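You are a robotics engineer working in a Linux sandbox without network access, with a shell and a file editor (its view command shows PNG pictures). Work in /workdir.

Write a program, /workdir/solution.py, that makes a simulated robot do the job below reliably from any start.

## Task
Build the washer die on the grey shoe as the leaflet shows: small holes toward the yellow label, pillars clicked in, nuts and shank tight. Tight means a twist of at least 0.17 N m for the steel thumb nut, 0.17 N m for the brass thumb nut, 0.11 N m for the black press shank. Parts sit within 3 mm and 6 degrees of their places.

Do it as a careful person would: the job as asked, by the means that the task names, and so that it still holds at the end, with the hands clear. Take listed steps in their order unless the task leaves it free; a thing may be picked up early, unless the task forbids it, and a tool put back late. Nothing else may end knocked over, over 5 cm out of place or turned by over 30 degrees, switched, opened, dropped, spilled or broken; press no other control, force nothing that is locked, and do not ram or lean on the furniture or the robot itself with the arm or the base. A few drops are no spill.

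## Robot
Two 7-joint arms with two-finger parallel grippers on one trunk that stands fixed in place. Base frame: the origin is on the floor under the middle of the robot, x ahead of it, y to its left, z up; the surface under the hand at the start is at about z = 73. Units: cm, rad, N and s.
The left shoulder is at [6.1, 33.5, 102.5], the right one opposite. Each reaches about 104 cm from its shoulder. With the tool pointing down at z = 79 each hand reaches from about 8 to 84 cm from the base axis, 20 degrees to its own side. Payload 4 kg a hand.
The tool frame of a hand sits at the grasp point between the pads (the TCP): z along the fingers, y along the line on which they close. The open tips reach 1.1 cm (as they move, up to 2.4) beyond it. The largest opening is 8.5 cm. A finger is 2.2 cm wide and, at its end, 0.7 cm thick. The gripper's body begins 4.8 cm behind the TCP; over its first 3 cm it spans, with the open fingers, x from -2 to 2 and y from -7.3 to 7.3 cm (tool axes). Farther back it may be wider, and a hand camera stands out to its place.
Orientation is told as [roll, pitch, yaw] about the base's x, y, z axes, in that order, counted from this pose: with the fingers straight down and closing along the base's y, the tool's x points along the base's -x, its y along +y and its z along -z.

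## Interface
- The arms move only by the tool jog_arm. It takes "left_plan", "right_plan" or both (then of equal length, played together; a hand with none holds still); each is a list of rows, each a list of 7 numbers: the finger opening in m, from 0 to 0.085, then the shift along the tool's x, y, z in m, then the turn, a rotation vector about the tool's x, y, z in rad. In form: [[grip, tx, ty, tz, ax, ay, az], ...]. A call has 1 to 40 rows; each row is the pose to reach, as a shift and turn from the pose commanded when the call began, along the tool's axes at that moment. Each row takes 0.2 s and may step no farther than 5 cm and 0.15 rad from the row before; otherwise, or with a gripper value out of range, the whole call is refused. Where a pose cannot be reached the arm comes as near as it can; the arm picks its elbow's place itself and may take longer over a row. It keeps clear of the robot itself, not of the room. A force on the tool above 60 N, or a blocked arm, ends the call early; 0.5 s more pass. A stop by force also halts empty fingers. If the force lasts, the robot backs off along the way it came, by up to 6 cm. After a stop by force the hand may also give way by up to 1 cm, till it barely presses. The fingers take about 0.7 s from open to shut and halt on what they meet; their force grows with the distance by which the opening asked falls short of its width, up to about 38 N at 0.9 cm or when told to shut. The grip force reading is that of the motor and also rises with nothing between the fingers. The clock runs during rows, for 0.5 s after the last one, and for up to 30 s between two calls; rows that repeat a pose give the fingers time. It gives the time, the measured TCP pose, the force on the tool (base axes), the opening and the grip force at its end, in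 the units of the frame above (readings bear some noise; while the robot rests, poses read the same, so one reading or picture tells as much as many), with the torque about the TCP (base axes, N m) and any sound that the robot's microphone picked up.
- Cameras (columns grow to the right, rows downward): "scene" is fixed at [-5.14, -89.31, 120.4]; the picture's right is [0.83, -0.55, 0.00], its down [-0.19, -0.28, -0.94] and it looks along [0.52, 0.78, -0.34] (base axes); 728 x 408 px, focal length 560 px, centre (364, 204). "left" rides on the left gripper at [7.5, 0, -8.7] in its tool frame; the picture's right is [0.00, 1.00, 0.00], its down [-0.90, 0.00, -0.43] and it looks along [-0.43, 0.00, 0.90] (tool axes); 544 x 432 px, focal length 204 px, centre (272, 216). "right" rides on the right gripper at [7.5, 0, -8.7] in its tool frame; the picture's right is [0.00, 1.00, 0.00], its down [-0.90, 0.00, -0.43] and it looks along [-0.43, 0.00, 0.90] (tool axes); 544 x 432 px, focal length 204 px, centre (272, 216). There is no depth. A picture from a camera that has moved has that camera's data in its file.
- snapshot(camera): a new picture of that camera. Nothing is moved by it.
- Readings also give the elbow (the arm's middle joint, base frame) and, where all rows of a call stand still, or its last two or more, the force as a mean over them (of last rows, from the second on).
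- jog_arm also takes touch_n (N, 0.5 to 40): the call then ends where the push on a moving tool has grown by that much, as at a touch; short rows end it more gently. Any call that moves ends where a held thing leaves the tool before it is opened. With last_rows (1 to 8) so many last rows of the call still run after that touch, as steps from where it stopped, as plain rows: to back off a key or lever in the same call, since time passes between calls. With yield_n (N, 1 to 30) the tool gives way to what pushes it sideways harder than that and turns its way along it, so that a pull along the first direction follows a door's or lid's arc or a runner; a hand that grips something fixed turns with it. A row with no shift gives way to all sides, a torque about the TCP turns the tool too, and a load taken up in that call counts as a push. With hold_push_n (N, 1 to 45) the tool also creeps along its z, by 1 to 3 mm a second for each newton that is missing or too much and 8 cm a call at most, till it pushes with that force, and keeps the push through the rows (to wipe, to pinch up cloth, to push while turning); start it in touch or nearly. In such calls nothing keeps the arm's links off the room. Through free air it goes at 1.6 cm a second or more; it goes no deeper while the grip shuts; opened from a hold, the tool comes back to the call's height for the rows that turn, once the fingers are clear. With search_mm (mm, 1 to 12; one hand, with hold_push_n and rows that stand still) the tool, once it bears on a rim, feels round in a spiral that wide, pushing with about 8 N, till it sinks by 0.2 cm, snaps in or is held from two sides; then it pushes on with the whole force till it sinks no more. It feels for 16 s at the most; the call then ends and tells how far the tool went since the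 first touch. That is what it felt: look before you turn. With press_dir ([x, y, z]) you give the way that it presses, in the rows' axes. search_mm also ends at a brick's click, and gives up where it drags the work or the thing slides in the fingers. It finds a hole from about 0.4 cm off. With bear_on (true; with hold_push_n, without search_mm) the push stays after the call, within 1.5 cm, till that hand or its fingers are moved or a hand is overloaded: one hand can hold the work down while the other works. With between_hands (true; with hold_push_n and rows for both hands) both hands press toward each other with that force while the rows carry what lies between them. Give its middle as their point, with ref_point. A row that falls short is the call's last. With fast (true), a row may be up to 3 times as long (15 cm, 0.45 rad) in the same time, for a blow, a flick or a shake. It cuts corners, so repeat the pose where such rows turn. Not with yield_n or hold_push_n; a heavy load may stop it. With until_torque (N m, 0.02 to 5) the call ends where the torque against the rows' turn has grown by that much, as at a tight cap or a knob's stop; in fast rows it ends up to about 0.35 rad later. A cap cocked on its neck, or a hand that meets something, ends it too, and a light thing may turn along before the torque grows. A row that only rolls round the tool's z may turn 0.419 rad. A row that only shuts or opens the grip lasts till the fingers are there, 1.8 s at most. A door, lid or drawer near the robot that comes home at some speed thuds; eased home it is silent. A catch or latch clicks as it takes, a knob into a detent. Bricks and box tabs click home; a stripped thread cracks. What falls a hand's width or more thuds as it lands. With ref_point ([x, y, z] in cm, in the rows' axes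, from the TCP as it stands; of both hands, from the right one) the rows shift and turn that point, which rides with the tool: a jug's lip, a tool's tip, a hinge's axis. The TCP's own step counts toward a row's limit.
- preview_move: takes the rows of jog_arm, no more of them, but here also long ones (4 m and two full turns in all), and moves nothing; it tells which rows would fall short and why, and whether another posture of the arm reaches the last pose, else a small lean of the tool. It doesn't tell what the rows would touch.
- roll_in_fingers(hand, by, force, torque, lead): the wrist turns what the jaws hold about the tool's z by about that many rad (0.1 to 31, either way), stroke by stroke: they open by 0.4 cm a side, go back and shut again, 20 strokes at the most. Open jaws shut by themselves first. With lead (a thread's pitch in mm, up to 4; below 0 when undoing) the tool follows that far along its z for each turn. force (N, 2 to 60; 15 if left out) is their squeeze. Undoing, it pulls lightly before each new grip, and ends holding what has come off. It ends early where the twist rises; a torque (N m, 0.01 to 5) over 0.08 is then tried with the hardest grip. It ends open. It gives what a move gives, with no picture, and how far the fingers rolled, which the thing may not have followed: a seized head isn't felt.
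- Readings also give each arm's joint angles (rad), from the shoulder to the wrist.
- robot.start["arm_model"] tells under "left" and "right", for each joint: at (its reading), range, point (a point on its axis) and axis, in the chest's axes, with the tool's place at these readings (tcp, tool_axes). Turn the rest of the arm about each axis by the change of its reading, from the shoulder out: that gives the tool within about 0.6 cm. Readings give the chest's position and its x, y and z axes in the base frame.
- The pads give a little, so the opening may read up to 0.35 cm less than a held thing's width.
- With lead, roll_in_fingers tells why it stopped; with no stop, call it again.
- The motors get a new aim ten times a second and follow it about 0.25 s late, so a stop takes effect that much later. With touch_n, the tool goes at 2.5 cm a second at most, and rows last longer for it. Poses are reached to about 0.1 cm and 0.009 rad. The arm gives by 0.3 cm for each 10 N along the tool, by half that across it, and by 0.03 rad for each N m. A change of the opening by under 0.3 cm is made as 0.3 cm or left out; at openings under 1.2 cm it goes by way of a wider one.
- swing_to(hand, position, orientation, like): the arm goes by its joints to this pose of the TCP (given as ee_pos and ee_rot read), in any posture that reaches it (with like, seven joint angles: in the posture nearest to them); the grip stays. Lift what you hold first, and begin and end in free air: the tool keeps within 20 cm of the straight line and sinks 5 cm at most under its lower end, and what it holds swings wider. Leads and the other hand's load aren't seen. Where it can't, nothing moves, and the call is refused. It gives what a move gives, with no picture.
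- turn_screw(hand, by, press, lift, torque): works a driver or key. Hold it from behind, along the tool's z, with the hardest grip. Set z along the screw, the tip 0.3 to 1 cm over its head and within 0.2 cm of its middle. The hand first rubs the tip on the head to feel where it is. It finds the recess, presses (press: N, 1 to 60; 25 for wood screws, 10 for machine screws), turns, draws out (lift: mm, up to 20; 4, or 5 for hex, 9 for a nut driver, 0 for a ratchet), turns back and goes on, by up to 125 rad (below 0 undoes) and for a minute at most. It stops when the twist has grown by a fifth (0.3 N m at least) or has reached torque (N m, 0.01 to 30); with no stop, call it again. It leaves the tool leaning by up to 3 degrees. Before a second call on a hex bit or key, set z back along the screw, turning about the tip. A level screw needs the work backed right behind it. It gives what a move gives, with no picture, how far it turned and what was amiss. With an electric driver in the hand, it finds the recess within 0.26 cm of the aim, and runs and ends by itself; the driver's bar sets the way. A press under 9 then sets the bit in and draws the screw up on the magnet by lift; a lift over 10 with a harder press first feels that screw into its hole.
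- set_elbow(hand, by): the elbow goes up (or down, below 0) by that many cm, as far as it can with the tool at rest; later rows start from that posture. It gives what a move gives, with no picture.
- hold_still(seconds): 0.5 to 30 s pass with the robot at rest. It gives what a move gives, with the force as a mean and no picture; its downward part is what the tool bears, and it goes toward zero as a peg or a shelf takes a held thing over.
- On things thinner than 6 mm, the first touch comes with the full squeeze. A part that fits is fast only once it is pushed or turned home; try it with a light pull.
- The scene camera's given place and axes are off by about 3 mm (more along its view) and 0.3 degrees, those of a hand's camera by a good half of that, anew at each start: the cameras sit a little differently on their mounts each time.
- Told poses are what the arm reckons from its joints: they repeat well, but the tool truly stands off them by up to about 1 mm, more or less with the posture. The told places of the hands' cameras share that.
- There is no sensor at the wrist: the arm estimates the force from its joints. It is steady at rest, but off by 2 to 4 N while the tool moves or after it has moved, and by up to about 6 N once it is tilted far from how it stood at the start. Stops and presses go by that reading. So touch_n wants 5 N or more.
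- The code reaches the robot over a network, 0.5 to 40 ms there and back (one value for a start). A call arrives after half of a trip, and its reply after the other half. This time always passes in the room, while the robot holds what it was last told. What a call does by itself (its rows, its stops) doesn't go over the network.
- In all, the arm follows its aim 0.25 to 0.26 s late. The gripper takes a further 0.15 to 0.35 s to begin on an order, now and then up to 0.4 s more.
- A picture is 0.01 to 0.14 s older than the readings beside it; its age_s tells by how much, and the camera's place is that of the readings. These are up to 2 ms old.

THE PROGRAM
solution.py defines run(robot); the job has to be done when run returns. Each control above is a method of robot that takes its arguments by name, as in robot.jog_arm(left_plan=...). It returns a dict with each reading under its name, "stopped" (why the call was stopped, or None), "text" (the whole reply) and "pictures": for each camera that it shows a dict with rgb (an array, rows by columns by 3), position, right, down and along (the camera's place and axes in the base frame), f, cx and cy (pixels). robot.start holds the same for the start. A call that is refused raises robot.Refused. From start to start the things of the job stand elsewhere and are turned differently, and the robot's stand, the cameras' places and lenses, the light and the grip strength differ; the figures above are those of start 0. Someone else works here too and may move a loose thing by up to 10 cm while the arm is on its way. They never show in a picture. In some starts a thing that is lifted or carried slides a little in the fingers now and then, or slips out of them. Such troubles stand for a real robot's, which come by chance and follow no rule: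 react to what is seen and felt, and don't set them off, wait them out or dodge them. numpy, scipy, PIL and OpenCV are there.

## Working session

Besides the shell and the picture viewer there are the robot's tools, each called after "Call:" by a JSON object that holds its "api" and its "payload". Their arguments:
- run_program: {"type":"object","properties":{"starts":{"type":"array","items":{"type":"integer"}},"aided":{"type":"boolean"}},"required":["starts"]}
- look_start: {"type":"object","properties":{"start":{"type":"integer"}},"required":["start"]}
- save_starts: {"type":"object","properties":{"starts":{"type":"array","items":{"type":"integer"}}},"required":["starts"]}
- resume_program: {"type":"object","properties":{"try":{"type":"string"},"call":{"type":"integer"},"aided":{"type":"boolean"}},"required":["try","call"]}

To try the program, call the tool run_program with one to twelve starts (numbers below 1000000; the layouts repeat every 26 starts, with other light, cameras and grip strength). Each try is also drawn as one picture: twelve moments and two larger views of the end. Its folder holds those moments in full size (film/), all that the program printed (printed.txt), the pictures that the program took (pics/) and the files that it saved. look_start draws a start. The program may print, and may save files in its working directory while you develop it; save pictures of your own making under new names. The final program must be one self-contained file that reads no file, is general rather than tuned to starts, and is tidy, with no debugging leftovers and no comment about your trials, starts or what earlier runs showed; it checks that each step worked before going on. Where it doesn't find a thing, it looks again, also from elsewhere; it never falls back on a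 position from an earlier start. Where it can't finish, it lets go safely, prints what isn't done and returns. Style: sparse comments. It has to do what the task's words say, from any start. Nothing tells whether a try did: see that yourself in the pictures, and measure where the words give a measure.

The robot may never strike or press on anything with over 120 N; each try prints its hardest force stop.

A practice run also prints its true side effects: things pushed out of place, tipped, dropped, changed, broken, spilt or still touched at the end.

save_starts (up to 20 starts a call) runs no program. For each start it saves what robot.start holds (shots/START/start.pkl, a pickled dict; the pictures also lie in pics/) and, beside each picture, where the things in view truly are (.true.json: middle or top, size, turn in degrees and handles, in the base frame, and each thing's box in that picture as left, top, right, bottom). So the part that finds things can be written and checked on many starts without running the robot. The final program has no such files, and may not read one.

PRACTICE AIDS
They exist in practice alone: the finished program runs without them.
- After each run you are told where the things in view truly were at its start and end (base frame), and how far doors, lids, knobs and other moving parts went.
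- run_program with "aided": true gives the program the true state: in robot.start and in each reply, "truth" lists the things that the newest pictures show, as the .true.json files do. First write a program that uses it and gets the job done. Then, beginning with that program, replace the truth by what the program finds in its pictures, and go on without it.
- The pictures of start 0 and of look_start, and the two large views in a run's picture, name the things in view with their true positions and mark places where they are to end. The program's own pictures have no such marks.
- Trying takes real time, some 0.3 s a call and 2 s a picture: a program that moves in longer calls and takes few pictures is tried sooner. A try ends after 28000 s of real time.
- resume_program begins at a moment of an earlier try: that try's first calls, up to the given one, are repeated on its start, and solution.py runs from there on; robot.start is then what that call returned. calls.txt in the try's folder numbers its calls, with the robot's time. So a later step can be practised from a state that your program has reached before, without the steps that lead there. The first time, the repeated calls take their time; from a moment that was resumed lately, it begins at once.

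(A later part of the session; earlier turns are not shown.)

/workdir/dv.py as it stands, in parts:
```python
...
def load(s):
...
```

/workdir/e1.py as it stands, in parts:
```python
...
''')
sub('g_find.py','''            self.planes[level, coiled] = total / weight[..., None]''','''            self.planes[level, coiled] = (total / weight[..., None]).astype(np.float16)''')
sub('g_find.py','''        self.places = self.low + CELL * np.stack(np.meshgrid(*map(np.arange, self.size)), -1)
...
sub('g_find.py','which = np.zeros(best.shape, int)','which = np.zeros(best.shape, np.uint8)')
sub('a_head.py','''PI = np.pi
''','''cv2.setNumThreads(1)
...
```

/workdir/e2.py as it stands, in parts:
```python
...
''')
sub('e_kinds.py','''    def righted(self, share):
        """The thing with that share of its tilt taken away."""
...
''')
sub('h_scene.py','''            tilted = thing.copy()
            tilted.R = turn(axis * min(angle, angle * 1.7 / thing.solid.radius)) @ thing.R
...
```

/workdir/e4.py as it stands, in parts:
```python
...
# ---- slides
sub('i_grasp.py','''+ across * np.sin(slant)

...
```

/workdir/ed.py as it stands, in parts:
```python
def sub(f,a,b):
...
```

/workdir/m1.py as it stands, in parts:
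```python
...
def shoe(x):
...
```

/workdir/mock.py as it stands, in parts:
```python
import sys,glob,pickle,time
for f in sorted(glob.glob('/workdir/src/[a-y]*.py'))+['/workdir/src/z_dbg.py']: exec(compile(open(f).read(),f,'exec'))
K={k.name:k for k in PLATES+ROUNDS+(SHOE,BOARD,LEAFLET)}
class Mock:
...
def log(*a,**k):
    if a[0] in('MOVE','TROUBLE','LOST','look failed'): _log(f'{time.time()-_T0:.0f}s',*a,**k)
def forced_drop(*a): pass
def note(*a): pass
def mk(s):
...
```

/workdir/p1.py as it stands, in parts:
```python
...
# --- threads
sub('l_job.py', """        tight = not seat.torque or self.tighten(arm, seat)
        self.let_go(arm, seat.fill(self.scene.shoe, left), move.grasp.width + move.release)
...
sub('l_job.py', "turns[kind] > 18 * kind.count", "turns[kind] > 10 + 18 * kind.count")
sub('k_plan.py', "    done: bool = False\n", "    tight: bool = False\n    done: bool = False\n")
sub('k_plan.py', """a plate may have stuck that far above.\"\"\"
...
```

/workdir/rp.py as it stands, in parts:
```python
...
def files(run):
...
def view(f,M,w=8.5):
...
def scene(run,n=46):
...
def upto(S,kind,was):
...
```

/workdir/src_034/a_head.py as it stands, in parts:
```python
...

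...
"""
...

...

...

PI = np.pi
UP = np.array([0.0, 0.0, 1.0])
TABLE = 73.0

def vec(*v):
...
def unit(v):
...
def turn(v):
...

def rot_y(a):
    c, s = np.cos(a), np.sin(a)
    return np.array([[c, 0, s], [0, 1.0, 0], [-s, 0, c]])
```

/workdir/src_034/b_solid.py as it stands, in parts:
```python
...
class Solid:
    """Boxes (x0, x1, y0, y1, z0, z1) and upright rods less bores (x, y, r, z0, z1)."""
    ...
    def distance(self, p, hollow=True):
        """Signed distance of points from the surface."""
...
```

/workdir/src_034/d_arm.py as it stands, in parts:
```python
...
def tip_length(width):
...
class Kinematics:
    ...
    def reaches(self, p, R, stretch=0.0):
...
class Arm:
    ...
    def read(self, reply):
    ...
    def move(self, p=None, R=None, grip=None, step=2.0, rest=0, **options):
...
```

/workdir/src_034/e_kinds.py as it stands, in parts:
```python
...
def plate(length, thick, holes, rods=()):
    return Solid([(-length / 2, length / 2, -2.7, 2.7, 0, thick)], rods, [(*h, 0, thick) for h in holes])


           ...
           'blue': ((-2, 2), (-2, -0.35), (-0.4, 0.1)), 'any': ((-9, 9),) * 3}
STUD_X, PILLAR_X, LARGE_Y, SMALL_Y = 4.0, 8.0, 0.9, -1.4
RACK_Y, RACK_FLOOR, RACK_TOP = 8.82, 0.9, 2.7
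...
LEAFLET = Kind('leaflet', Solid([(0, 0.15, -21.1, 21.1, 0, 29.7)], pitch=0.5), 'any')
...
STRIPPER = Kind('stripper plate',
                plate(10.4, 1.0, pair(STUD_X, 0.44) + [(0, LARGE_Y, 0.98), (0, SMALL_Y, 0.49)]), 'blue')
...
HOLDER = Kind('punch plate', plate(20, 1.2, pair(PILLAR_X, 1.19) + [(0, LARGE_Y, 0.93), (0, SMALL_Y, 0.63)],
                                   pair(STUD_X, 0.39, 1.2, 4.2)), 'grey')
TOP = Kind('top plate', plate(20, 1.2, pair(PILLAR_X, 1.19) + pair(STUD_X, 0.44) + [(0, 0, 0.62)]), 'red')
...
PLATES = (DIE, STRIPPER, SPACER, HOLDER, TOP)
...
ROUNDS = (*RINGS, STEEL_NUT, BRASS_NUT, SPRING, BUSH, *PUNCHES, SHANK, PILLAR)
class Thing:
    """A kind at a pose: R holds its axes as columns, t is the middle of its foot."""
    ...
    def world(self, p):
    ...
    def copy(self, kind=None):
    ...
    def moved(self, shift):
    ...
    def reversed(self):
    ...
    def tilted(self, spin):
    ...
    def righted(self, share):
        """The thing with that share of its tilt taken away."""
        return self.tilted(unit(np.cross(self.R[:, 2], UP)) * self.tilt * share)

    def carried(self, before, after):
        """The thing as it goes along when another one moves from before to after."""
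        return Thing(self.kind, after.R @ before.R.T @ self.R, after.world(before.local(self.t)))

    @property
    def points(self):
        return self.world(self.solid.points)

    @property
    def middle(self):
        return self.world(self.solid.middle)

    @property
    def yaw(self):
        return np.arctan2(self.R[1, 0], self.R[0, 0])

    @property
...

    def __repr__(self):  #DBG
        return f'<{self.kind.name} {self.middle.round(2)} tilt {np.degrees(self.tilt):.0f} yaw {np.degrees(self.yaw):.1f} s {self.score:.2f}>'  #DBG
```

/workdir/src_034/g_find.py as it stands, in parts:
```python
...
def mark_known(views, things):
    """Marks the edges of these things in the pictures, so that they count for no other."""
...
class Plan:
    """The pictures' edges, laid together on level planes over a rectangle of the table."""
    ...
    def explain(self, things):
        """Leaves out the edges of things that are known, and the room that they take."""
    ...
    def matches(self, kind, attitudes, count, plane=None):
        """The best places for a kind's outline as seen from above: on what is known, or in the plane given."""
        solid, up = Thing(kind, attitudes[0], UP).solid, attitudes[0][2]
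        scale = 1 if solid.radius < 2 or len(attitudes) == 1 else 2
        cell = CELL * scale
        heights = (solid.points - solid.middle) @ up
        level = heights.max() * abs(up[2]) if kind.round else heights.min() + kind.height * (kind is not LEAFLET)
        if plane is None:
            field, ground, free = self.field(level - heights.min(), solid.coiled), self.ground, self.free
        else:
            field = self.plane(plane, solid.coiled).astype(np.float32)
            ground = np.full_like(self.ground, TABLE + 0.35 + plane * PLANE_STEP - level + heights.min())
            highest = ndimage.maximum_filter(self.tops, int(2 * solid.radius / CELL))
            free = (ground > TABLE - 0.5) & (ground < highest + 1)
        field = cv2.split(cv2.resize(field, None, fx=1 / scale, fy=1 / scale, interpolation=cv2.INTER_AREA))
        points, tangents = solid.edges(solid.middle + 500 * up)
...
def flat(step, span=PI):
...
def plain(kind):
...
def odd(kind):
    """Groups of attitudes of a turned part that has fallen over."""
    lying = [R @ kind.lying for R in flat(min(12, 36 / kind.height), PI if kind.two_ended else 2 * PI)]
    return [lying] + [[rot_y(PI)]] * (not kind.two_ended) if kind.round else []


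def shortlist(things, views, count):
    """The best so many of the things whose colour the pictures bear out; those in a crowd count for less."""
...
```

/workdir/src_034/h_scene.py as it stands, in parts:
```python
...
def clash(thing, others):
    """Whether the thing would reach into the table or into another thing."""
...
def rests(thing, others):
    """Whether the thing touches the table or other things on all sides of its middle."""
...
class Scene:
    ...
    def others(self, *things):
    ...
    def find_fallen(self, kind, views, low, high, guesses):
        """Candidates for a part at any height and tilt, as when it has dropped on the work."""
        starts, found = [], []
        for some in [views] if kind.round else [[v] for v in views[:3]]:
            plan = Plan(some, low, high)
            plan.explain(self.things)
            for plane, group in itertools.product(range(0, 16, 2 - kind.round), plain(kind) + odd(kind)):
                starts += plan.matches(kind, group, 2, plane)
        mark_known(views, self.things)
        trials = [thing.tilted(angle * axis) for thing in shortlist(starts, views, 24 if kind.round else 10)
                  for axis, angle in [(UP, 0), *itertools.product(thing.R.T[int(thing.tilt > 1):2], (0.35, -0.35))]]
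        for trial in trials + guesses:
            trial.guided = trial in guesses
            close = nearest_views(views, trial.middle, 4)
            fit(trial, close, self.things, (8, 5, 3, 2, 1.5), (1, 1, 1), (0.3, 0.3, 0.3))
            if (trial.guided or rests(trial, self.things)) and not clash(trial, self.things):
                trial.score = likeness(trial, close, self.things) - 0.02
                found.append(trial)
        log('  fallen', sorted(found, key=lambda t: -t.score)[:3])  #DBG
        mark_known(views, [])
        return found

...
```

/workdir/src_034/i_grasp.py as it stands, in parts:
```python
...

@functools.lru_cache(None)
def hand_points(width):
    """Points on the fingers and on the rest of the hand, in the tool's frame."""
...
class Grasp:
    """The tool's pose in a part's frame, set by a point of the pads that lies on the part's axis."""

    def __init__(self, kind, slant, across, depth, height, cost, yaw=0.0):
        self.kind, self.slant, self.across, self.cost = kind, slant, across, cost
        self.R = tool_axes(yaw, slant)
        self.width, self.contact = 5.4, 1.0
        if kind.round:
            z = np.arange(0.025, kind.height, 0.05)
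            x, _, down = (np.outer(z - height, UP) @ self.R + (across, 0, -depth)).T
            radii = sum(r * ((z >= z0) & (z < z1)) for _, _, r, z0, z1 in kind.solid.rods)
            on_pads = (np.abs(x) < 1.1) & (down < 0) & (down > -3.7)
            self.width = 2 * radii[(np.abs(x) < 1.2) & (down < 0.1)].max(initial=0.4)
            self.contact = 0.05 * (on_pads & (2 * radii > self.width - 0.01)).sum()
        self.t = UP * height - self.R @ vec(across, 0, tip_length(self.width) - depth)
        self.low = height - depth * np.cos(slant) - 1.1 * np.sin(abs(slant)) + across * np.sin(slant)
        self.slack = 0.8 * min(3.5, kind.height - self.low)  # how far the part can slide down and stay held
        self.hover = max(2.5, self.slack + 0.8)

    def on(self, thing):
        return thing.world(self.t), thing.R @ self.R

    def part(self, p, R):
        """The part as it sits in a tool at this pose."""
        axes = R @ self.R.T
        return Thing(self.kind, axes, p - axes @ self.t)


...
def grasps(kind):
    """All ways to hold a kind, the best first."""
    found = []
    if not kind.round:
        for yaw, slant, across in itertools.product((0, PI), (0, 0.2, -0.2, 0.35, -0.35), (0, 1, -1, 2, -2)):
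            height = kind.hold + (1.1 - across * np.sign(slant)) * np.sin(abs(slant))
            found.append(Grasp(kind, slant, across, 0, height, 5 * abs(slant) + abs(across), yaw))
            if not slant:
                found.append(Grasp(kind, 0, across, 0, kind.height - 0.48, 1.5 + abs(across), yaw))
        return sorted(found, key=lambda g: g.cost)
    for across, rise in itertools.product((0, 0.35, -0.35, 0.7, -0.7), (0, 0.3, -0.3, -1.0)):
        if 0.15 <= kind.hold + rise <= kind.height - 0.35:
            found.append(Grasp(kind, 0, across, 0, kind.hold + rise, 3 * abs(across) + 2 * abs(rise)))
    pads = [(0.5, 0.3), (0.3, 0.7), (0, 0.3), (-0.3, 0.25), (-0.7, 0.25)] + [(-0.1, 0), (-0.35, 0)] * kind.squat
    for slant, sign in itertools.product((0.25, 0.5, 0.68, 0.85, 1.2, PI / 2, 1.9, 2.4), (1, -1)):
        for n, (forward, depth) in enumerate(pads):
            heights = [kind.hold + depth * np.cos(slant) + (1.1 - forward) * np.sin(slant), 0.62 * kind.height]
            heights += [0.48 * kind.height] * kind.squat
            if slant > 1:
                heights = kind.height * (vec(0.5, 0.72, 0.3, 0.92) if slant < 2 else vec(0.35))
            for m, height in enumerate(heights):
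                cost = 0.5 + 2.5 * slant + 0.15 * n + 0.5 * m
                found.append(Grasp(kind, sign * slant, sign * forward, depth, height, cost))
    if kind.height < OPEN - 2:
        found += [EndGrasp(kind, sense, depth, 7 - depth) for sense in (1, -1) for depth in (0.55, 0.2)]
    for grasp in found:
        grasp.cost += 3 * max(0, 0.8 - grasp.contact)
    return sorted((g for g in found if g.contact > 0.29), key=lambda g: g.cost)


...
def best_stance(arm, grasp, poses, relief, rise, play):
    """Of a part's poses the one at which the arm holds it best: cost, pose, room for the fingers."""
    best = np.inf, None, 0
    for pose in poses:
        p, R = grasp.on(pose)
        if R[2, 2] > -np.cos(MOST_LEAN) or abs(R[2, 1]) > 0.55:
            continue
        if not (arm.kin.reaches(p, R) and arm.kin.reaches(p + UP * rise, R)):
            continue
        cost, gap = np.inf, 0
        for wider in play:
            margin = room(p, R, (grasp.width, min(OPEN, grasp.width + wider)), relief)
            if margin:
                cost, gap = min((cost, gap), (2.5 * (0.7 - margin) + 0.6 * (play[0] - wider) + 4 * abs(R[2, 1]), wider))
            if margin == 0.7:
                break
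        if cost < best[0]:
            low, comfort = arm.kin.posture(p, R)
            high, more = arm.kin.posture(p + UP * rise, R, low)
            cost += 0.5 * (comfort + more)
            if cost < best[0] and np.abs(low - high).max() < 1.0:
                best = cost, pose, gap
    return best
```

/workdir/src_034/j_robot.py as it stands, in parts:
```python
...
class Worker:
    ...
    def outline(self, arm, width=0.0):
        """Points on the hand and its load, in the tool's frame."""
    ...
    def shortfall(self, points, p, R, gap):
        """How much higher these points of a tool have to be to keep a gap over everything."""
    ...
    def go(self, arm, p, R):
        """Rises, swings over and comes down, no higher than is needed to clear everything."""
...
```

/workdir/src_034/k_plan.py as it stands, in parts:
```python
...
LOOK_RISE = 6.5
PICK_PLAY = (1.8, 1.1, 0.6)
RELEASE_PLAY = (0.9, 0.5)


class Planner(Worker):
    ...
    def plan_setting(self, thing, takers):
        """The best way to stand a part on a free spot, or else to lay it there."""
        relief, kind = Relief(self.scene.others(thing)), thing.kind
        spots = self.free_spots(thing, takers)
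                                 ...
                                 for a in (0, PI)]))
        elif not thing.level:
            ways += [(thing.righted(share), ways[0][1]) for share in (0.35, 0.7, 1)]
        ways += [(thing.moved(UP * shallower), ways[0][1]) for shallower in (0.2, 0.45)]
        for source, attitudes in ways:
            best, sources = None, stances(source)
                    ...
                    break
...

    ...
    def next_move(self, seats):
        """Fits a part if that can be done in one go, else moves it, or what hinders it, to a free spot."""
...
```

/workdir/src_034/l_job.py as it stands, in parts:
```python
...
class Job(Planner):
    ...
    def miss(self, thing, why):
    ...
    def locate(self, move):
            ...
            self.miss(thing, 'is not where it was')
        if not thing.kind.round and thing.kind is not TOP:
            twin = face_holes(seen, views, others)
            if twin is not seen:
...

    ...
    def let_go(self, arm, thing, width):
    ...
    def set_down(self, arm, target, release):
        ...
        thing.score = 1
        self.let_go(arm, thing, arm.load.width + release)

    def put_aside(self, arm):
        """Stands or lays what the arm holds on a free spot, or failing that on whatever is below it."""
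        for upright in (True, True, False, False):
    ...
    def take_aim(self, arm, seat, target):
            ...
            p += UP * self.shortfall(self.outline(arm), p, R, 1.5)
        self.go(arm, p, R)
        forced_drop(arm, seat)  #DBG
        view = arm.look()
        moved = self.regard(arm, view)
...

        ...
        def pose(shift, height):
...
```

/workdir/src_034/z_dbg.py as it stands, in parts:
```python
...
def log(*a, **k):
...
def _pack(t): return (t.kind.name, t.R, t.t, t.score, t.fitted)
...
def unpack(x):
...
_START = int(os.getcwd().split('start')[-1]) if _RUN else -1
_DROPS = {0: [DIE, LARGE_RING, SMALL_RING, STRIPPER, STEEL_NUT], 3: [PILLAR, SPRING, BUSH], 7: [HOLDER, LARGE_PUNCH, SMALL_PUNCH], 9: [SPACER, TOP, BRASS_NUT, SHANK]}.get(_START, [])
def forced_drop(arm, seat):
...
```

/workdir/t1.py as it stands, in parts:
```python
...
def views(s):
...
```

```bash
cd /workdir && cat src/b_solid.py | sed -n 1,140p; sed -n 1,75p src/c_view.py; cat ed.py
```

```text
# ---------------------------------------------------------------- solid models

class Solid:
    """Boxes (x0, x1, y0, y1, z0, z1) and upright rods less bores (x, y, r, z0, z1)."""

    def __init__(self, boxes=(), rods=(), bores=(), pitch=0.25, outline=False, coiled=False):
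        self.boxes = np.array(boxes, float).reshape(-1, 6)
        self.rods = np.array(rods, float).reshape(-1, 5)
        self.bores = np.array(bores, float).reshape(-1, 5)
        self.pitch, self.outline, self.coiled = pitch, outline, coiled
        points, tangents = [], []
        for x, y, r, z0, z1 in np.vstack([self.rods, self.bores]):
            a = np.linspace(0, 2 * PI, max(12, int(2 * PI * round(r, 1) / pitch)), endpoint=False)
            chamfer = z1 - z0 < 0.25
            for z in (z1 if z0 else z0,) if chamfer else (z0, z1):
                points.append(np.c_[x + r * np.cos(a), y + r * np.sin(a), z + 0 * a])
                tangents.append(np.c_[-np.sin(a), np.cos(a), 0 * a])
        for box in self.boxes.reshape(-1, 3, 2):
            for k in range(3):
                n = max(1, int(round(box[k, 1] - box[k, 0]) / (2 * pitch)))
                for u, v in itertools.product(box[k - 1], box[k - 2]):
                    p = np.zeros((n, 3))
                    p[:, k] = box[k, 0] + (np.arange(n) + 0.5) / n * (box[k, 1] - box[k, 0])
                    p[:, k - 1], p[:, k - 2] = u, v
                    points.append(p)
                    tangents.append(np.tile(np.eye(3)[k], (n, 1)))
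        self.points, self.tangents = np.vstack(points), np.vstack(tangents)
        self.middle = (self.points.min(0) + self.points.max(0)) / 2
        self.radius = np.linalg.norm(self.points - self.middle, axis=1).max()
        inner = np.random.default_rng(0).uniform(self.points.min(0), self.points.max(0), (600, 3))
        self.core = inner[np.argsort(self.distance(inner) > -0.1, kind='stable')[:60]]
        self.lumps = [np.array(list(itertools.product(box[:2], box[2:4], (z, min(z + 2.3, box[5])))))
                      for box in self.boxes for z in np.arange(box[4], box[5], 2.3)]
        ring = np.array([rot_z(a)[0] for a in np.arange(16) * PI / 8])
        self.lumps += [np.vstack([(x, y, z) + r * ring for z in (z0, z1)]) for x, y, r, z0, z1 in self.rods]

    def distance(self, p, hollow=True):
        """Signed distance of points from the surface."""
        def combine(*parts):
            outside = np.sqrt(sum(np.maximum(q, 0) ** 2 for q in parts))
            return outside + np.minimum(np.maximum.reduce(parts), 0)

        def rod(cx, cy, r, z0, z1):
            return combine(np.hypot(x - cx, y - cy) - r, np.maximum(z0 - z, z - z1))

        x, y, z = p[..., 0], p[..., 1], p[..., 2]
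        d = np.full(x.shape, 1e3)
        for x0, x1, y0, y1, z0, z1 in self.boxes:
            d = np.minimum(d, combine(np.maximum(x0 - x, x - x1), np.maximum(y0 - y, y - y1),
                                      np.maximum(z0 - z, z - z1)))
        for r in self.rods:
            d = np.minimum(d, rod(*r))
        if hollow:
            for cx, cy, r, z0, z1 in self.bores:
                d = np.maximum(d, -rod(cx, cy, r, z0 - 0.1, z1 + 0.1))
        return d

    def all_edges(self, eye):
        points, tangents = [self.points], [self.tangents]
        for x, y, r, z0, z1 in self.rods:
            d = np.hypot(eye[0] - x, eye[1] - y)
            a, b = np.arctan2(eye[1] - y, eye[0] - x), np.arccos(min(1.0, r / max(d, 1e-6)))
            slant = d / np.hypot(d, eye[2] - z1)
            n = int(round(z1 - z0, 1) * round(slant, 1) / self.pitch)
            z = z0 + (np.arange(n) + 0.5) / max(n, 1) * (z1 - z0)
            for t in (a - b, a + b):
                points.append(np.c_[x + r * np.cos(t) + 0 * z, y + r * np.sin(t) + 0 * z, z])
                tangents.append(np.tile(UP, (n, 1)))
        return np.vstack(points), np.vstack(tangents)

    def hides(self, p, eye):
        steps = vec(0.12, 0.25, 0.45, 0.7, 1.0, 1.4, 1.9, 2.5, 3.2, 4.2)
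        way = unit(eye - p)
        if self.distance(p).min() < 1:
            return self.distance(p[:, None] + way[:, None] * steps[:, None]).min(1) < -0.02
        for _ in range(12):
            gap = np.maximum(self.distance(p), 0)
            p = p + way * np.minimum(gap, 20)[:, None]
        return gap < 0.1

    def edges(self, eye):
        """Points and tangents of the edges that are seen from a place in the model's frame."""
        p, t = self.all_edges(eye)
        if self.outline:
            way = unit(eye - p)
            line = p[:, None] + way[:, None] * vec(-2, -1, -0.4, 0.4, 1, 2)[:, None]
            aside = 0.05 * unit(np.cross(way, t))[:, None]
            seen = np.maximum(*(self.distance(line + s * aside, False).min(1) for s in (1, -1))) > 0.01
        else:
            seen = ~self.hides(p, eye)
        return p[seen], t[seen]


# ---------------------------------------------------------------- pictures

EDGE_FLOOR = 2.8


def edge_directions(image, floor):
    """Per pixel the doubled angle of the colour gradient, as a vector that saturates at length 1."""
    gx, gy = (cv2.Sobel(image, cv2.CV_32F, *d, scale=0.125) for d in ((1, 0), (0, 1)))
    channels = gx.size // (gx.shape[0] * gx.shape[1])
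    mean = np.full((1, channels), 1 / channels, np.float32)
    xx, yy, xy = (cv2.transform(g, mean) for g in (gx * gx, gy * gy, gx * gy))
    total = xx + yy + np.float32(floor ** 2)
    return cv2.merge([(xx - yy) / total, 2 * xy / total])


class View:
    """A picture with its camera; mount holds the camera's corrections (shift, turn)."""

    def __init__(self, picture, mount, blind=None):
        self.image = cv2.GaussianBlur(np.asarray(picture['rgb'], np.uint8), (0, 0), 0.6)
        self.told_eye = np.array(picture['position'], float)
        axes = np.array([picture[k] for k in ('right', 'down', 'along')], float).T
        self.told_axes = Rotation.from_matrix(axes).as_matrix()
        self.f = picture['f']
        self.centre = vec(picture['cx'], picture['cy']) - 0.5
        self.mount = mount
        self.usable = np.zeros(self.image.shape[:2], np.uint8)
        self.usable[3:-3, 3:-3] = 1
        if blind is not None:
            self.usable[blind] = 0
        pixels = self.image[4:240:8, 4::8].reshape(-1, 3) + 4.0
        colourful = pixels.max(1) / pixels.min(1)
        self.grey = np.median(pixels[colourful <= np.percentile(colourful, 70)], axis=0)
        self.known = np.zeros_like(self.usable)
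        self.layers, self.fields = {False: self.image}, {}
        self.update()

    def layer(self, coiled):
        """The picture; for coils, its yellowness with the gaps closed."""
        if coiled not in self.layers:
            g, b = (self.image[..., k] / np.float32(self.grey[k]) for k in (1, 2))
            yellow = cv2.morphologyEx(200 * (g - b) / (g + b + 0.6), cv2.MORPH_CLOSE,
                                      cv2.getStructuringElement(cv2.MORPH_ELLIPSE, (7, 7)))
            self.layers[coiled] = np.clip(cv2.GaussianBlur(yellow, (0, 0), 1) + 75, 0, 255).astype(np.uint8)[..., None]
        return self.layers[coiled]

    def directions(self, uv, coiled):
        if coiled not in self.fields:
            self.fields[coiled] = (127 * edge_directions(self.layer(coiled), EDGE_FLOOR) + 128.5).astype(np.uint8)
        return (sample(self.fields[coiled], uv) - 128) / 127

    def update(self):
        self.eye = self.told_eye + self.told_axes @ self.mount[:3]
        self.axes = self.told_axes @ turn(self.mount[3:])

    def project(self, p):
        c = (p - self.eye) @ self.axes
        return self.centre + self.f * c[..., :2] / np.maximum(c[..., 2:], 0.5)

    def shows(self, p):
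        return sample(self.usable, self.project(p), cv2.INTER_NEAREST) > 0

    def edge_offsets(self, p, t, reach, coiled=False):
        """Looks across model edges: image normals, offsets to the picture's edges, strengths."""
        uv = self.project(p)
        along = unit(self.project(p + 0.02 * t) - uv)
        normal = np.c_[-along[:, 1], along[:, 0]]
        s = np.arange(-reach - 1, reach + 1.01, 0.5)
        line = uv[:, None] + normal[:, None] * s[:, None]
        image = self.layer(coiled)
        colours = sum(sample(image, line + k * along[:, None]) for k in (-1.0, 0.0, 1.0)) / 3
        slope = np.sqrt(((colours[:, 2:] - colours[:, :-2]) ** 2).mean(-1))
        s, mid = s[2:-2], slope[:, 1:-1]
        peak = (mid >= slope[:, :-2]) & (mid > slope[:, 2:])
        worth = peak * mid / (mid + 12) * np.exp(-0.5 * (s / (0.7 * reach)) ** 2)
def sub(f,a,b):
    f='/workdir/src/'+f; s=open(f).read(); assert s.count(a)==1,(f,a,s.count(a)); open(f,'w').write(s.replace(a,b))
```

```bash
cd /workdir && cat > e7.py <<'EOF'
from ed import sub
sub('a_head.py','''def rot_y(a):''','''def rot_x(a):
    c, s = np.cos(a), np.sin(a)
    return np.array([[1.0, 0, 0], [0, c, -s], [0, s, c]])


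def rot_y(a):''')
sub('g_find.py','''    """Groups of attitudes of a turned part that has fallen over."""
    lying = [R @ kind.lying for R in flat(min(12, 36 / kind.height), PI if kind.two_ended else 2 * PI)]
    return [lying] + [[rot_y(PI)]] * (not kind.two_ended) if kind.round else []
''','''    """Groups of attitudes of a part that has fallen over, or on its edge."""
    if not kind.round:
        return [[R @ rot_x(PI / 2) for R in flat(4)]]
    lying = [R @ kind.lying for R in flat(min(12, 36 / kind.height), PI if kind.two_ended else 2 * PI)]
    return [lying] + [[rot_y(PI)]] * (not kind.two_ended)


def askew(thing):
    """A pose and others tipped from it; a plate on its edge is tipped about its upper one."""
    if thing.kind.round or thing.level:
        tips = itertools.product(thing.R.T[int(thing.tilt > 1):2], (0.35, -0.35))
        return [thing.copy()] + [thing.tilted(angle * axis) for axis, angle in tips]
    top, angles = UP * PLATE_WIDTH / 2, (0.1, 0.45, 0.8) + (-0.35, -0.75) * (thing.kind is HOLDER)
    return [side.tilted(spin).moved(top - turn(spin) @ top)
            for side in (thing, thing.reversed()) for spin in np.outer(angles, -side.R[:, 0])]
''')
sub('g_find.py','''        level = heights.max() * abs(up[2]) if kind.round else heights.min() + kind.height * (kind is not LEAFLET)
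''','''        level = heights.max() * (abs(up[2]) if kind.round else 1)
        if up[2] > 0.5 and not kind.round:
            level = heights.min() + kind.height * (kind is not LEAFLET)
''')
sub('e_kinds.py','''    return Solid([(-length / 2, length / 2, -2.7, 2.7, 0, thick)], rods, [(*h, 0, thick) for h in holes])
''','''    box = -length / 2, length / 2, -PLATE_WIDTH / 2, PLATE_WIDTH / 2, 0, thick
    return Solid([box], rods, [(*h, 0, thick) for h in holes])
''')
sub('e_kinds.py','STUD_X, PILLAR_X, LARGE_Y, SMALL_Y = 4.0, 8.0, 0.9, -1.4','PLATE_WIDTH, STUD_X, PILLAR_X, LARGE_Y, SMALL_Y = 5.4, 4.0, 8.0, 0.9, -1.4')
sub('h_scene.py','''        for some in [views] if kind.round else [[v] for v in views[:3]]:
            plan = Plan(some, low, high)
            plan.explain(self.things)
            for plane, group in itertools.product(range(0, 16, 2 - kind.round), plain(kind) + odd(kind)):
                starts += plan.matches(kind, group, 2, plane)
        mark_known(views, self.things)
        trials = [thing.tilted(angle * axis) for thing in shortlist(starts, views, 24 if kind.round else 10)
                  for axis, angle in [(UP, 0), *itertools.product(thing.R.T[int(thing.tilt > 1):2], (0.35, -0.35))]]
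        for trial in trials + guesses:
''','''        if kind.round:
            starts = shortlist(matches(views, plain(kind) + odd(kind), 1), views, 24)
        else:
            starts = shortlist([t for v in views[:3] for t in matches([v], plain(kind), 2)], views, 10)
            starts += shortlist(matches(views, odd(kind), 1), views, 6)
        mark_known(views, self.things)
        found = []
        for trial in [t for thing in starts for t in askew(thing)] + guesses:
''')
sub('h_scene.py','''        starts, found = [], []
''','''        def matches(some, groups, step):
            plan = Plan(some, low, high)
            plan.explain(self.things)
            return [t for plane in range(0, 16, step) for group in groups for t in plan.matches(kind, group, 2, plane)]

''')
sub('i_grasp.py','''    """The tool's pose in a part's frame, set by a point of the pads that lies on the part's axis."""

''','''    """The tool's pose in a part's frame, set by a point of the pads that lies on the part's axis."""

    plays, releases = (1.8, 1.1, 0.6), (0.9, 0.5)  # how much wider the fingers are before and after
    most_roll = 0.55

''')
sub('i_grasp.py','self.width, self.contact = 5.4, 1.0','self.width, self.contact = PLATE_WIDTH, 1.0')
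sub('i_grasp.py','''@functools.lru_cache(None)
def grasps(kind):''','''class FaceGrasp(Grasp):
    """A plate on one long edge, held by its faces at the other, x from its middle."""

    plays, releases = (4.0, 2.5, 1.5), (5.5, 3.0)
    most_roll = 0.75

    def __init__(self, kind, edge, sense, x, cost):
        super().__init__(kind, PI / 2, 0, 0, kind.height / 2, cost)
        self.width = kind.height
        self.R = np.array([[edge * sense, 0, 0], [0, 0, -edge], [0, sense, 0]], float)
        self.t = vec(x, 1.4 * edge, kind.height / 2) - self.R[:, 2] * tip_length(self.width)


@functools.lru_cache(None)
def grasps(kind):''')
sub('i_grasp.py','''        return sorted(found, key=lambda g: g.cost)
''','''        found += [FaceGrasp(kind, edge, sense, x, 4 + abs(x))
                  for edge, sense, x in itertools.product((1, -1), (1, -1), (0, 2, -2))]
        return sorted(found, key=lambda g: g.cost)
''')
sub('i_grasp.py','abs(R[2, 1]) > 0.55','abs(R[2, 1]) > grasp.most_roll')
sub('k_plan.py','''PICK_PLAY = (1.8, 1.1, 0.6)
RELEASE_PLAY = (0.9, 0.5)
''','')
s=open('src/k_plan.py').read().replace('PICK_PLAY','grasp.plays').replace('RELEASE_PLAY','grasp.releases'); open('src/k_plan.py','w').write(s)
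sub('k_plan.py','''        elif not thing.level:
''','''        elif not thing.level:
            if not kind.round:  # held by its faces, it is set down leaning and sinks flat as the fingers open
                ways.append((thing, [R @ rot_x(a) for R in flat(30, 2 * PI) for a in (0.95, -0.95)]))
''')
EOF
python3 e7.py && grep -n "PICK_PLAY\|RELEASE_PLAY" src/*.py mock*.py; cat > f6.py <<'EOF'
from rp import *
import rp
rp.log=lambda *a,**k:None
S,M=scene('034_start140',50); upto(S,STRIPPER,(58,45)); F=files('034_start140')
near=vec(59,9,74); S.dropped[STRIPPER]=near
V=[view(f,M) for f in F[67:72]]
t0=time.time(); found=S.find_fallen(STRIPPER,V,near[:2]-15,near[:2]+15,[]); print(time.time()-t0,sorted(found,key=lambda t:-t.score)[:4])
pickle.dump(([rp._pack(t) for t in S.things+[max(found,key=lambda t:t.score)]],M),open('v/s140.pkl','wb'))
EOF
timeout 550 python3 f6.py 2>&1 | tail -3
```

```text
10.666419267654419 [<stripper plate [63.41  9.09 79.05] tilt 90 yaw -90.0 s 0.54>, <stripper plate [63.4   9.1  79.05] tilt 90 yaw -90.0 s 0.54>, <stripper plate [63.82  9.09 79.05] tilt 80 yaw 89.9 s 0.46>, <stripper plate [63.64  9.09 78.99] tilt 84 yaw 89.8 s 0.43>]
```

```bash
cd /workdir && cat > e8.py <<'EOF'
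from ed import sub
sub('l_job.py','''        if not thing.kind.round and thing.kind is not TOP:
''','''        if not thing.kind.round and thing.kind is not TOP and thing.tilt < 0.5:
''')
sub('l_job.py','''        self.let_go(arm, thing, arm.load.width + release)
''','''        self.let_go(arm, thing, arm.load.width + release)
        if not thing.kind.round and thing.tilt > 0.5:
            self.miss(thing, 'has tipped over')
''')
EOF
python3 e8.py; cat > f7.py <<'EOF'
from mock import *
L,M=pickle.load(open('v/s140.pkl','rb'))
R=Mock(pickle.load(open('shots/0/start.pkl','rb'))); job=Job(R); S=job.scene
S.things=[unpack(t) for t in L]; S.shoe,S.board=S.things[:2]; job.active=job.arms[1]
def test(t):
    S.things=[x for x in S.things if x.kind is not t.kind]+[t]
    seats=[s for st in job.steps for s in st if s.kind is t.kind]
    t0=time.time(); m=job.next_move(seats); print(t,'clash',clash(t,S.things),'rests',rests(t,S.others(t)),f'{time.time()-t0:.0f}s',end=' -> ')
    if isinstance(m,Move): print(type(m.grasp).__name__,m.thing.kind.name,m.arm.side,round(m.cost,1),'stance tilt',round(np.degrees(m.stance.tilt)),m.target,m.play,m.release)
    else: print(m and 'slide')
    S.things.remove(t)
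test(S.things[-1])
def place(kind,roll,pitch,x,y):
    t=Thing(kind,S.shoe.R@rot_y(pitch)@rot_x(roll),S.shoe.world(vec(x,y,14)))
    O=[o for o in S.things if o.kind is not kind and o.distance(t.middle-UP*12,False)<12]
    while t.points[:,2].min()>TABLE and min(min(o.distance(t.points).min(),t.distance(o.points).min()) for o in O)>0.03: t.t[2]-=.04
    return t
for k,r,p,x,y in [(STRIPPER,.8,0,0,-5.1),(STRIPPER,1.1,0,4,-4.6),(STRIPPER,-.7,0,0,5.2),(STRIPPER,-1.3,0,0,.8),(STRIPPER,1.57,.25,-11,3),(STRIPPER,0,-.6,-10,0),(HOLDER,2.3,0,0,-16),(HOLDER,PI,0,0,0),(HOLDER,2.7,0,0,-6),(TOP,1.57,0,0,3.6)]: test(place(k,r,p,x,y))
EOF
timeout 550 python3 f7.py 2>&1 | tail -12 | cut -c1-260
```

```text
<stripper plate [63.41  9.09 79.05] tilt 90 yaw -90.0 s 0.54> clash False rests True 1s -> FaceGrasp stripper plate left 6.3 stance tilt 90 <stripper plate [43.65  9.8  75.49] tilt 54 yaw -60.0 s 0.00> 4.0 5.5
<stripper plate [56.81  9.04 79.63] tilt 46 yaw -89.9 s 0.00> clash False rests False 1s -> Grasp stripper plate right 2.0 stance tilt 30 <stripper plate [44.  10.  73.5] tilt 0 yaw 0.0 s 0.00> 1.8 0.9
<stripper plate [57.23  5.04 80.51] tilt 63 yaw -89.9 s 0.00> clash False rests False 0s -> Grasp stripper plate right 1.3 stance tilt 19 <stripper plate [44.   6.  73.5] tilt 0 yaw -45.0 s 0.00> 1.8 0.9
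<stripper plate [67.79  9.06 75.1 ] tilt 40 yaw -89.9 s 0.00> clash False rests True 0s -> Grasp die spring left 1.1 stance tilt 0 <die spring [48.  2. 75.] tilt 0 yaw 180.0 s 0.00> 1.8 0.9
<stripper plate [63.55  9.05 79.13] tilt 74 yaw -89.9 s 0.00> clash False rests True 1s -> FaceGrasp stripper plate right 7.4 stance tilt 74 <stripper plate [44.35  9.8  75.49] tilt 54 yaw -120.0 s 0.00> 4.0 5.5
<stripper plate [64.75 20.05 79.12] tilt 90 yaw -89.9 s 0.00> clash False rests False 1s -> FaceGrasp stripper plate left 6.3 stance tilt 90 <stripper plate [45.65 13.8  75.49] tilt 54 yaw -60.0 s 0.00> 4.0 5.5
<stripper plate [62.25 19.33 76.33] tilt 34 yaw -89.9 s 0.00> clash False rests True 0s -> Grasp stripper plate left 0.0 stance tilt 34 <stripper plate [46.  14.  73.5] tilt 0 yaw 0.0 s 0.00> 1.8 0.9
<punch plate [44.7   9.03 74.68] tilt 132 yaw -89.9 s 0.00> clash False rests True 1s -> FaceGrasp punch plate right 9.0 stance tilt 132 <punch plate [38.52 12.85 76.42] tilt 54 yaw -120.0 s 0.00> 4.0 5.5
<punch plate [62.27  9.05 80.3 ] tilt 180 yaw -89.9 s 0.00> clash False rests True 0s -> None
<punch plate [55.37  9.04 77.82] tilt 155 yaw -89.9 s 0.00> clash False rests False 1s -> Grasp punch plate right 1.6 stance tilt 0 <punch plate [40.  12.  75.1] tilt 0 yaw -45.0 s 0.00> 0.6 0.9
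<top plate [65.27  9.05 79.12] tilt 90 yaw -89.9 s 0.00> clash False rests True 1s -> FaceGrasp top plate left 6.3 stance tilt 90 <top plate [39.51 12.   75.55] tilt 54 yaw -90.0 s 0.00> 4.0 5.5
```

```bash
cd /workdir && cat > e9.py <<'EOF'
from ed import sub
sub('g_find.py','''    """A pose and others tipped from it; a plate on its edge is tipped about its upper one."""
''','''    """A pose and others tipped from it, to start fits from."""
''')
sub('g_find.py','''    top, angles = UP * PLATE_WIDTH / 2, (0.1, 0.45, 0.8) + (-0.35, -0.75) * (thing.kind is HOLDER)
    return [side.tilted(spin).moved(top - turn(spin) @ top)
            for side in (thing, thing.reversed()) for spin in np.outer(angles, -side.R[:, 0])]
''','''    tilts = (1.5, 1.15, 0.8) + (1.9, 2.3) * (thing.kind is HOLDER)
    return [side.leaning(tilt) for side in (thing, thing.reversed()) for tilt in tilts]
''')
sub('e_kinds.py','''    def carried(self, before, after):''','''    def leaning(self, tilt):
        """A plate swung to this tilt about its upper long edge."""
        side = np.sign(self.R[2, 1])
        edge = vec(0, side * PLATE_WIDTH / 2, self.kind.height / 2)
        R = self.R @ rot_x(side * (tilt - self.tilt))
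        return Thing(self.kind, R, self.world(edge) - R @ edge)

    def carried(self, before, after):''')
sub('e_kinds.py','''    def __repr__(self):  #DBG''','''    @property
    def on_edge(self):
        return not self.kind.round and abs(self.R[2, 1]) > 0.6

    def __repr__(self):  #DBG''')
sub('k_plan.py','''            if not kind.round:  # held by its faces, it is set down leaning and sinks flat as the fingers open
                ways.append((thing, [R @ rot_x(a) for R in flat(30, 2 * PI) for a in (0.95, -0.95)]))
''','''            if thing.on_edge:  # held by its faces, it is set down leaning and sinks flat as the fingers open
                leaning = [R @ rot_x(a) for R in flat(30, 2 * PI) for a in (0.95, -0.95)]
                ways += [(thing.leaning(tilt), leaning) for tilt in np.linspace(thing.tilt, PI / 2, 3)]
''')
sub('l_job.py','thing.kind is not TOP and thing.tilt < 0.5:','thing.kind is not TOP and not thing.on_edge:')
sub('l_job.py','if not thing.kind.round and thing.tilt > 0.5:','if thing.on_edge:')
sub('g_find.py','if thing.kind.round or thing.level:','if not thing.on_edge:')
EOF
python3 e9.py; timeout 550 python3 f7.py 2>&1 | tail -12 | cut -c1-260 | cut -d'>' -f1,3- ; timeout 550 python3 f6.py 2>&1 | tail -3 | cut -c1-200; python3 build.py final; grep -n "def on_edge" -A6 solution.py; cp solution_034.py solution.py
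```

```text
<stripper plate [63.41  9.09 79.05] tilt 90 yaw -90.0 s 0.54> FaceGrasp stripper plate left 6.3 stance tilt 90 <stripper plate [43.65  9.8  75.49] tilt 54 yaw -60.0 s 0.00> 4.0 5.5
<stripper plate [56.81  9.04 79.63] tilt 46 yaw -89.9 s 0.00> FaceGrasp stripper plate left 8.5 stance tilt 68 <stripper plate [43.65  9.8  75.49] tilt 54 yaw -60.0 s 0.00> 4.0 5.5
<stripper plate [57.23  5.04 80.51] tilt 63 yaw -89.9 s 0.00> FaceGrasp stripper plate left 7.3 stance tilt 77 <stripper plate [43.65  5.8  75.49] tilt 54 yaw -60.0 s 0.00> 4.0 5.5
<stripper plate [67.79  9.06 75.1 ] tilt 40 yaw -89.9 s 0.00> Grasp die spring left 1.1 stance tilt 0 <die spring [48.  2. 75.] tilt 0 yaw 180.0 s 0.00> 1.8 0.9
<stripper plate [63.55  9.05 79.13] tilt 74 yaw -89.9 s 0.00> FaceGrasp stripper plate right 7.4 stance tilt 74 <stripper plate [44.35  9.8  75.49] tilt 54 yaw -120.0 s 0.00> 4.0 5.5
<stripper plate [64.75 20.05 79.12] tilt 90 yaw -89.9 s 0.00> FaceGrasp stripper plate left 6.3 stance tilt 90 <stripper plate [45.65 13.8  75.49] tilt 54 yaw -60.0 s 0.00> 4.0 5.5
<stripper plate [62.25 19.33 76.33] tilt 34 yaw -89.9 s 0.00> Grasp stripper plate left 0.0 stance tilt 34 <stripper plate [46.  14.  73.5] tilt 0 yaw 0.0 s 0.00> 1.8 0.9
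<punch plate [44.7   9.03 74.68] tilt 132 yaw -89.9 s 0.00> FaceGrasp punch plate right 9.0 stance tilt 132 <punch plate [38.52 12.85 76.42] tilt 54 yaw -120.0 s 0.00> 4.0 5.5
<punch plate [62.27  9.05 80.3 ] tilt 180 yaw -89.9 s 0.00> None
<punch plate [55.37  9.04 77.82] tilt 155 yaw -89.9 s 0.00> Grasp punch plate right 1.6 stance tilt 0 <punch plate [40.  12.  75.1] tilt 0 yaw -45.0 s 0.00> 0.6 0.9
<top plate [65.27  9.05 79.12] tilt 90 yaw -89.9 s 0.00> FaceGrasp top plate left 6.3 stance tilt 90 <top plate [39.51 12.   75.55] tilt 54 yaw -90.0 s 0.00> 4.0 5.5
10.35257077217102 [<stripper plate [63.41  9.09 79.05] tilt 90 yaw -90.0 s 0.54>, <stripper plate [63.41  9.09 79.05] tilt 90 yaw -90.0 s 0.54>, <stripper plate [63.63  9.09 79.03] tilt 84 yaw 89.9 s 
2334 lines
628:    def on_edge(self):
629-        return not self.kind.round and abs(self.R[2, 1]) > 0.6
630-
631-
632-# ---------------------------------------------------------------- fitting
633-
634-def nearest_views(views, p, count):
```

```bash
cd /workdir && cat > e10.py <<'EOF'
from ed import sub
s=open('src/z_dbg.py').read()
s=s[:s.index('_DROPS =')]+'''_G = np.random.default_rng(abs(_START))
_DROPS = [k for k in PLATES + ROUNDS if _G.random() < (0.3 if k.round else 0.5)] if 200 <= _START < 400 else []
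def forced_drop(job, arm, seat, p, R):
    if seat.kind in _DROPS:
        _DROPS.remove(seat.kind)
        over = vec(*arm.load.on(seat.pose(job.scene.shoe))[0][:2], p[2]) if not seat.kind.round else p
        back = (p - over) if not seat.kind.round else (arm.pos - p) * (1, 1, 0)
        far = _G.uniform(0.5, 4.5) if not seat.kind.round or _G.random() < 0.4 else _G.uniform(0, np.linalg.norm(back))
        a, b = over + unit(back) * (far + 1.0), over + unit(back) * (far - 3.0)
        rise = UP * max(job.shortfall(job.outline(arm, arm.width + 1), q, R, 1.3) for q in np.linspace(a, b, 5))
        if not all(arm.kin.reaches(q + rise, R) for q in (a, b)): return
        job.go(arm, a + rise, R)
        log('FORCED DROP', seat.kind.name, far)
        arm.move(b + rise, grip=arm.width + 1.0, step=1.0); arm.move(grip=0, rest=3)
'''
open('src/z_dbg.py','w').write(s)
sub('l_job.py','''        self.go(arm, p, R)
        forced_drop(arm, seat)  #DBG
''','''        forced_drop(self, arm, seat, p, R)  #DBG
        self.go(arm, p, R)
''')
EOF
python3 e10.py; timeout 500 python3 mock.py 1 2>&1 | tail -2 | cut -c1-200; cat > f8.py <<'EOF'
src=open('mock.py').read().replace("def forced_drop(*a): pass\n","_DROPS=list(PLATES+ROUNDS)\n").replace("'LOST','look","'LOST','FORCED DROP','look")
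exec(src)
EOF
timeout 500 python3 f8.py 1 2>&1 | grep -v MOVE | tail -20 | cut -c1-150; python3 build.py; cat tr.sh; cat seg.sh
```

```text
13s MOVE <press shank [ 40.   -20.    75.53] tilt 0 yaw -30.0 s 1.00> right seat cost 0.15 slant 0 across 0 low 3.0 play 1.8
calls 527
START 1 <shoe [57.24  9.02 75.6 ] tilt 0 yaw -90.0 s 0.00> []
0s FORCED DROP die plate 2.55
1s FORCED DROP large die ring 4.84
1s FORCED DROP small die ring 2.51
2s FORCED DROP stripper plate 2.19
3s FORCED DROP steel thumb nut 9.74
4s FORCED DROP guide pillar 0.56
5s FORCED DROP die spring 4.43
8s FORCED DROP guide bush 3.65
10s FORCED DROP punch plate 1.71
10s FORCED DROP large punch 3.13
11s FORCED DROP small punch 9.55
11s FORCED DROP spacer plate 1.55
12s FORCED DROP top plate 3.5
12s FORCED DROP brass thumb nut 2.44
13s FORCED DROP press shank 32.46
calls 576
2449 lines
#!/bin/bash
# tr.sh RUNPREFIX : troubles per start
for d in /workdir/runs/$1_*; do echo "== ${d##*start}: $(awk '/^    #/{n=$1} /^(LOST|TROUBLE|refused|look failed|MOVE slide|gone)/{sub(/^(LOST|TROUBLE) the /,""); printf "%s %s; ", n, substr($0,1,50)}' $d/log.txt)"; done | cut -c1-${W:-700}
#!/bin/bash
# seg.sh RUN A B : log between calls, short
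awk -v A=$2 -v B=$3 '/^    #/{n=substr($1,2)+0} n>=A && n<=B' /workdir/runs/$1/log.txt | grep -v " look \|checkpoint" | sed -E 's/ [0-9]+s / /; s/ T \[[^]]*\]//; s/ +/ /g; s/jog_a //' | cut -c1-${W:-150}
```

```bash
cd /workdir && rm -rf src_035 && cp -r src src_035
```

```text
(no output)
```

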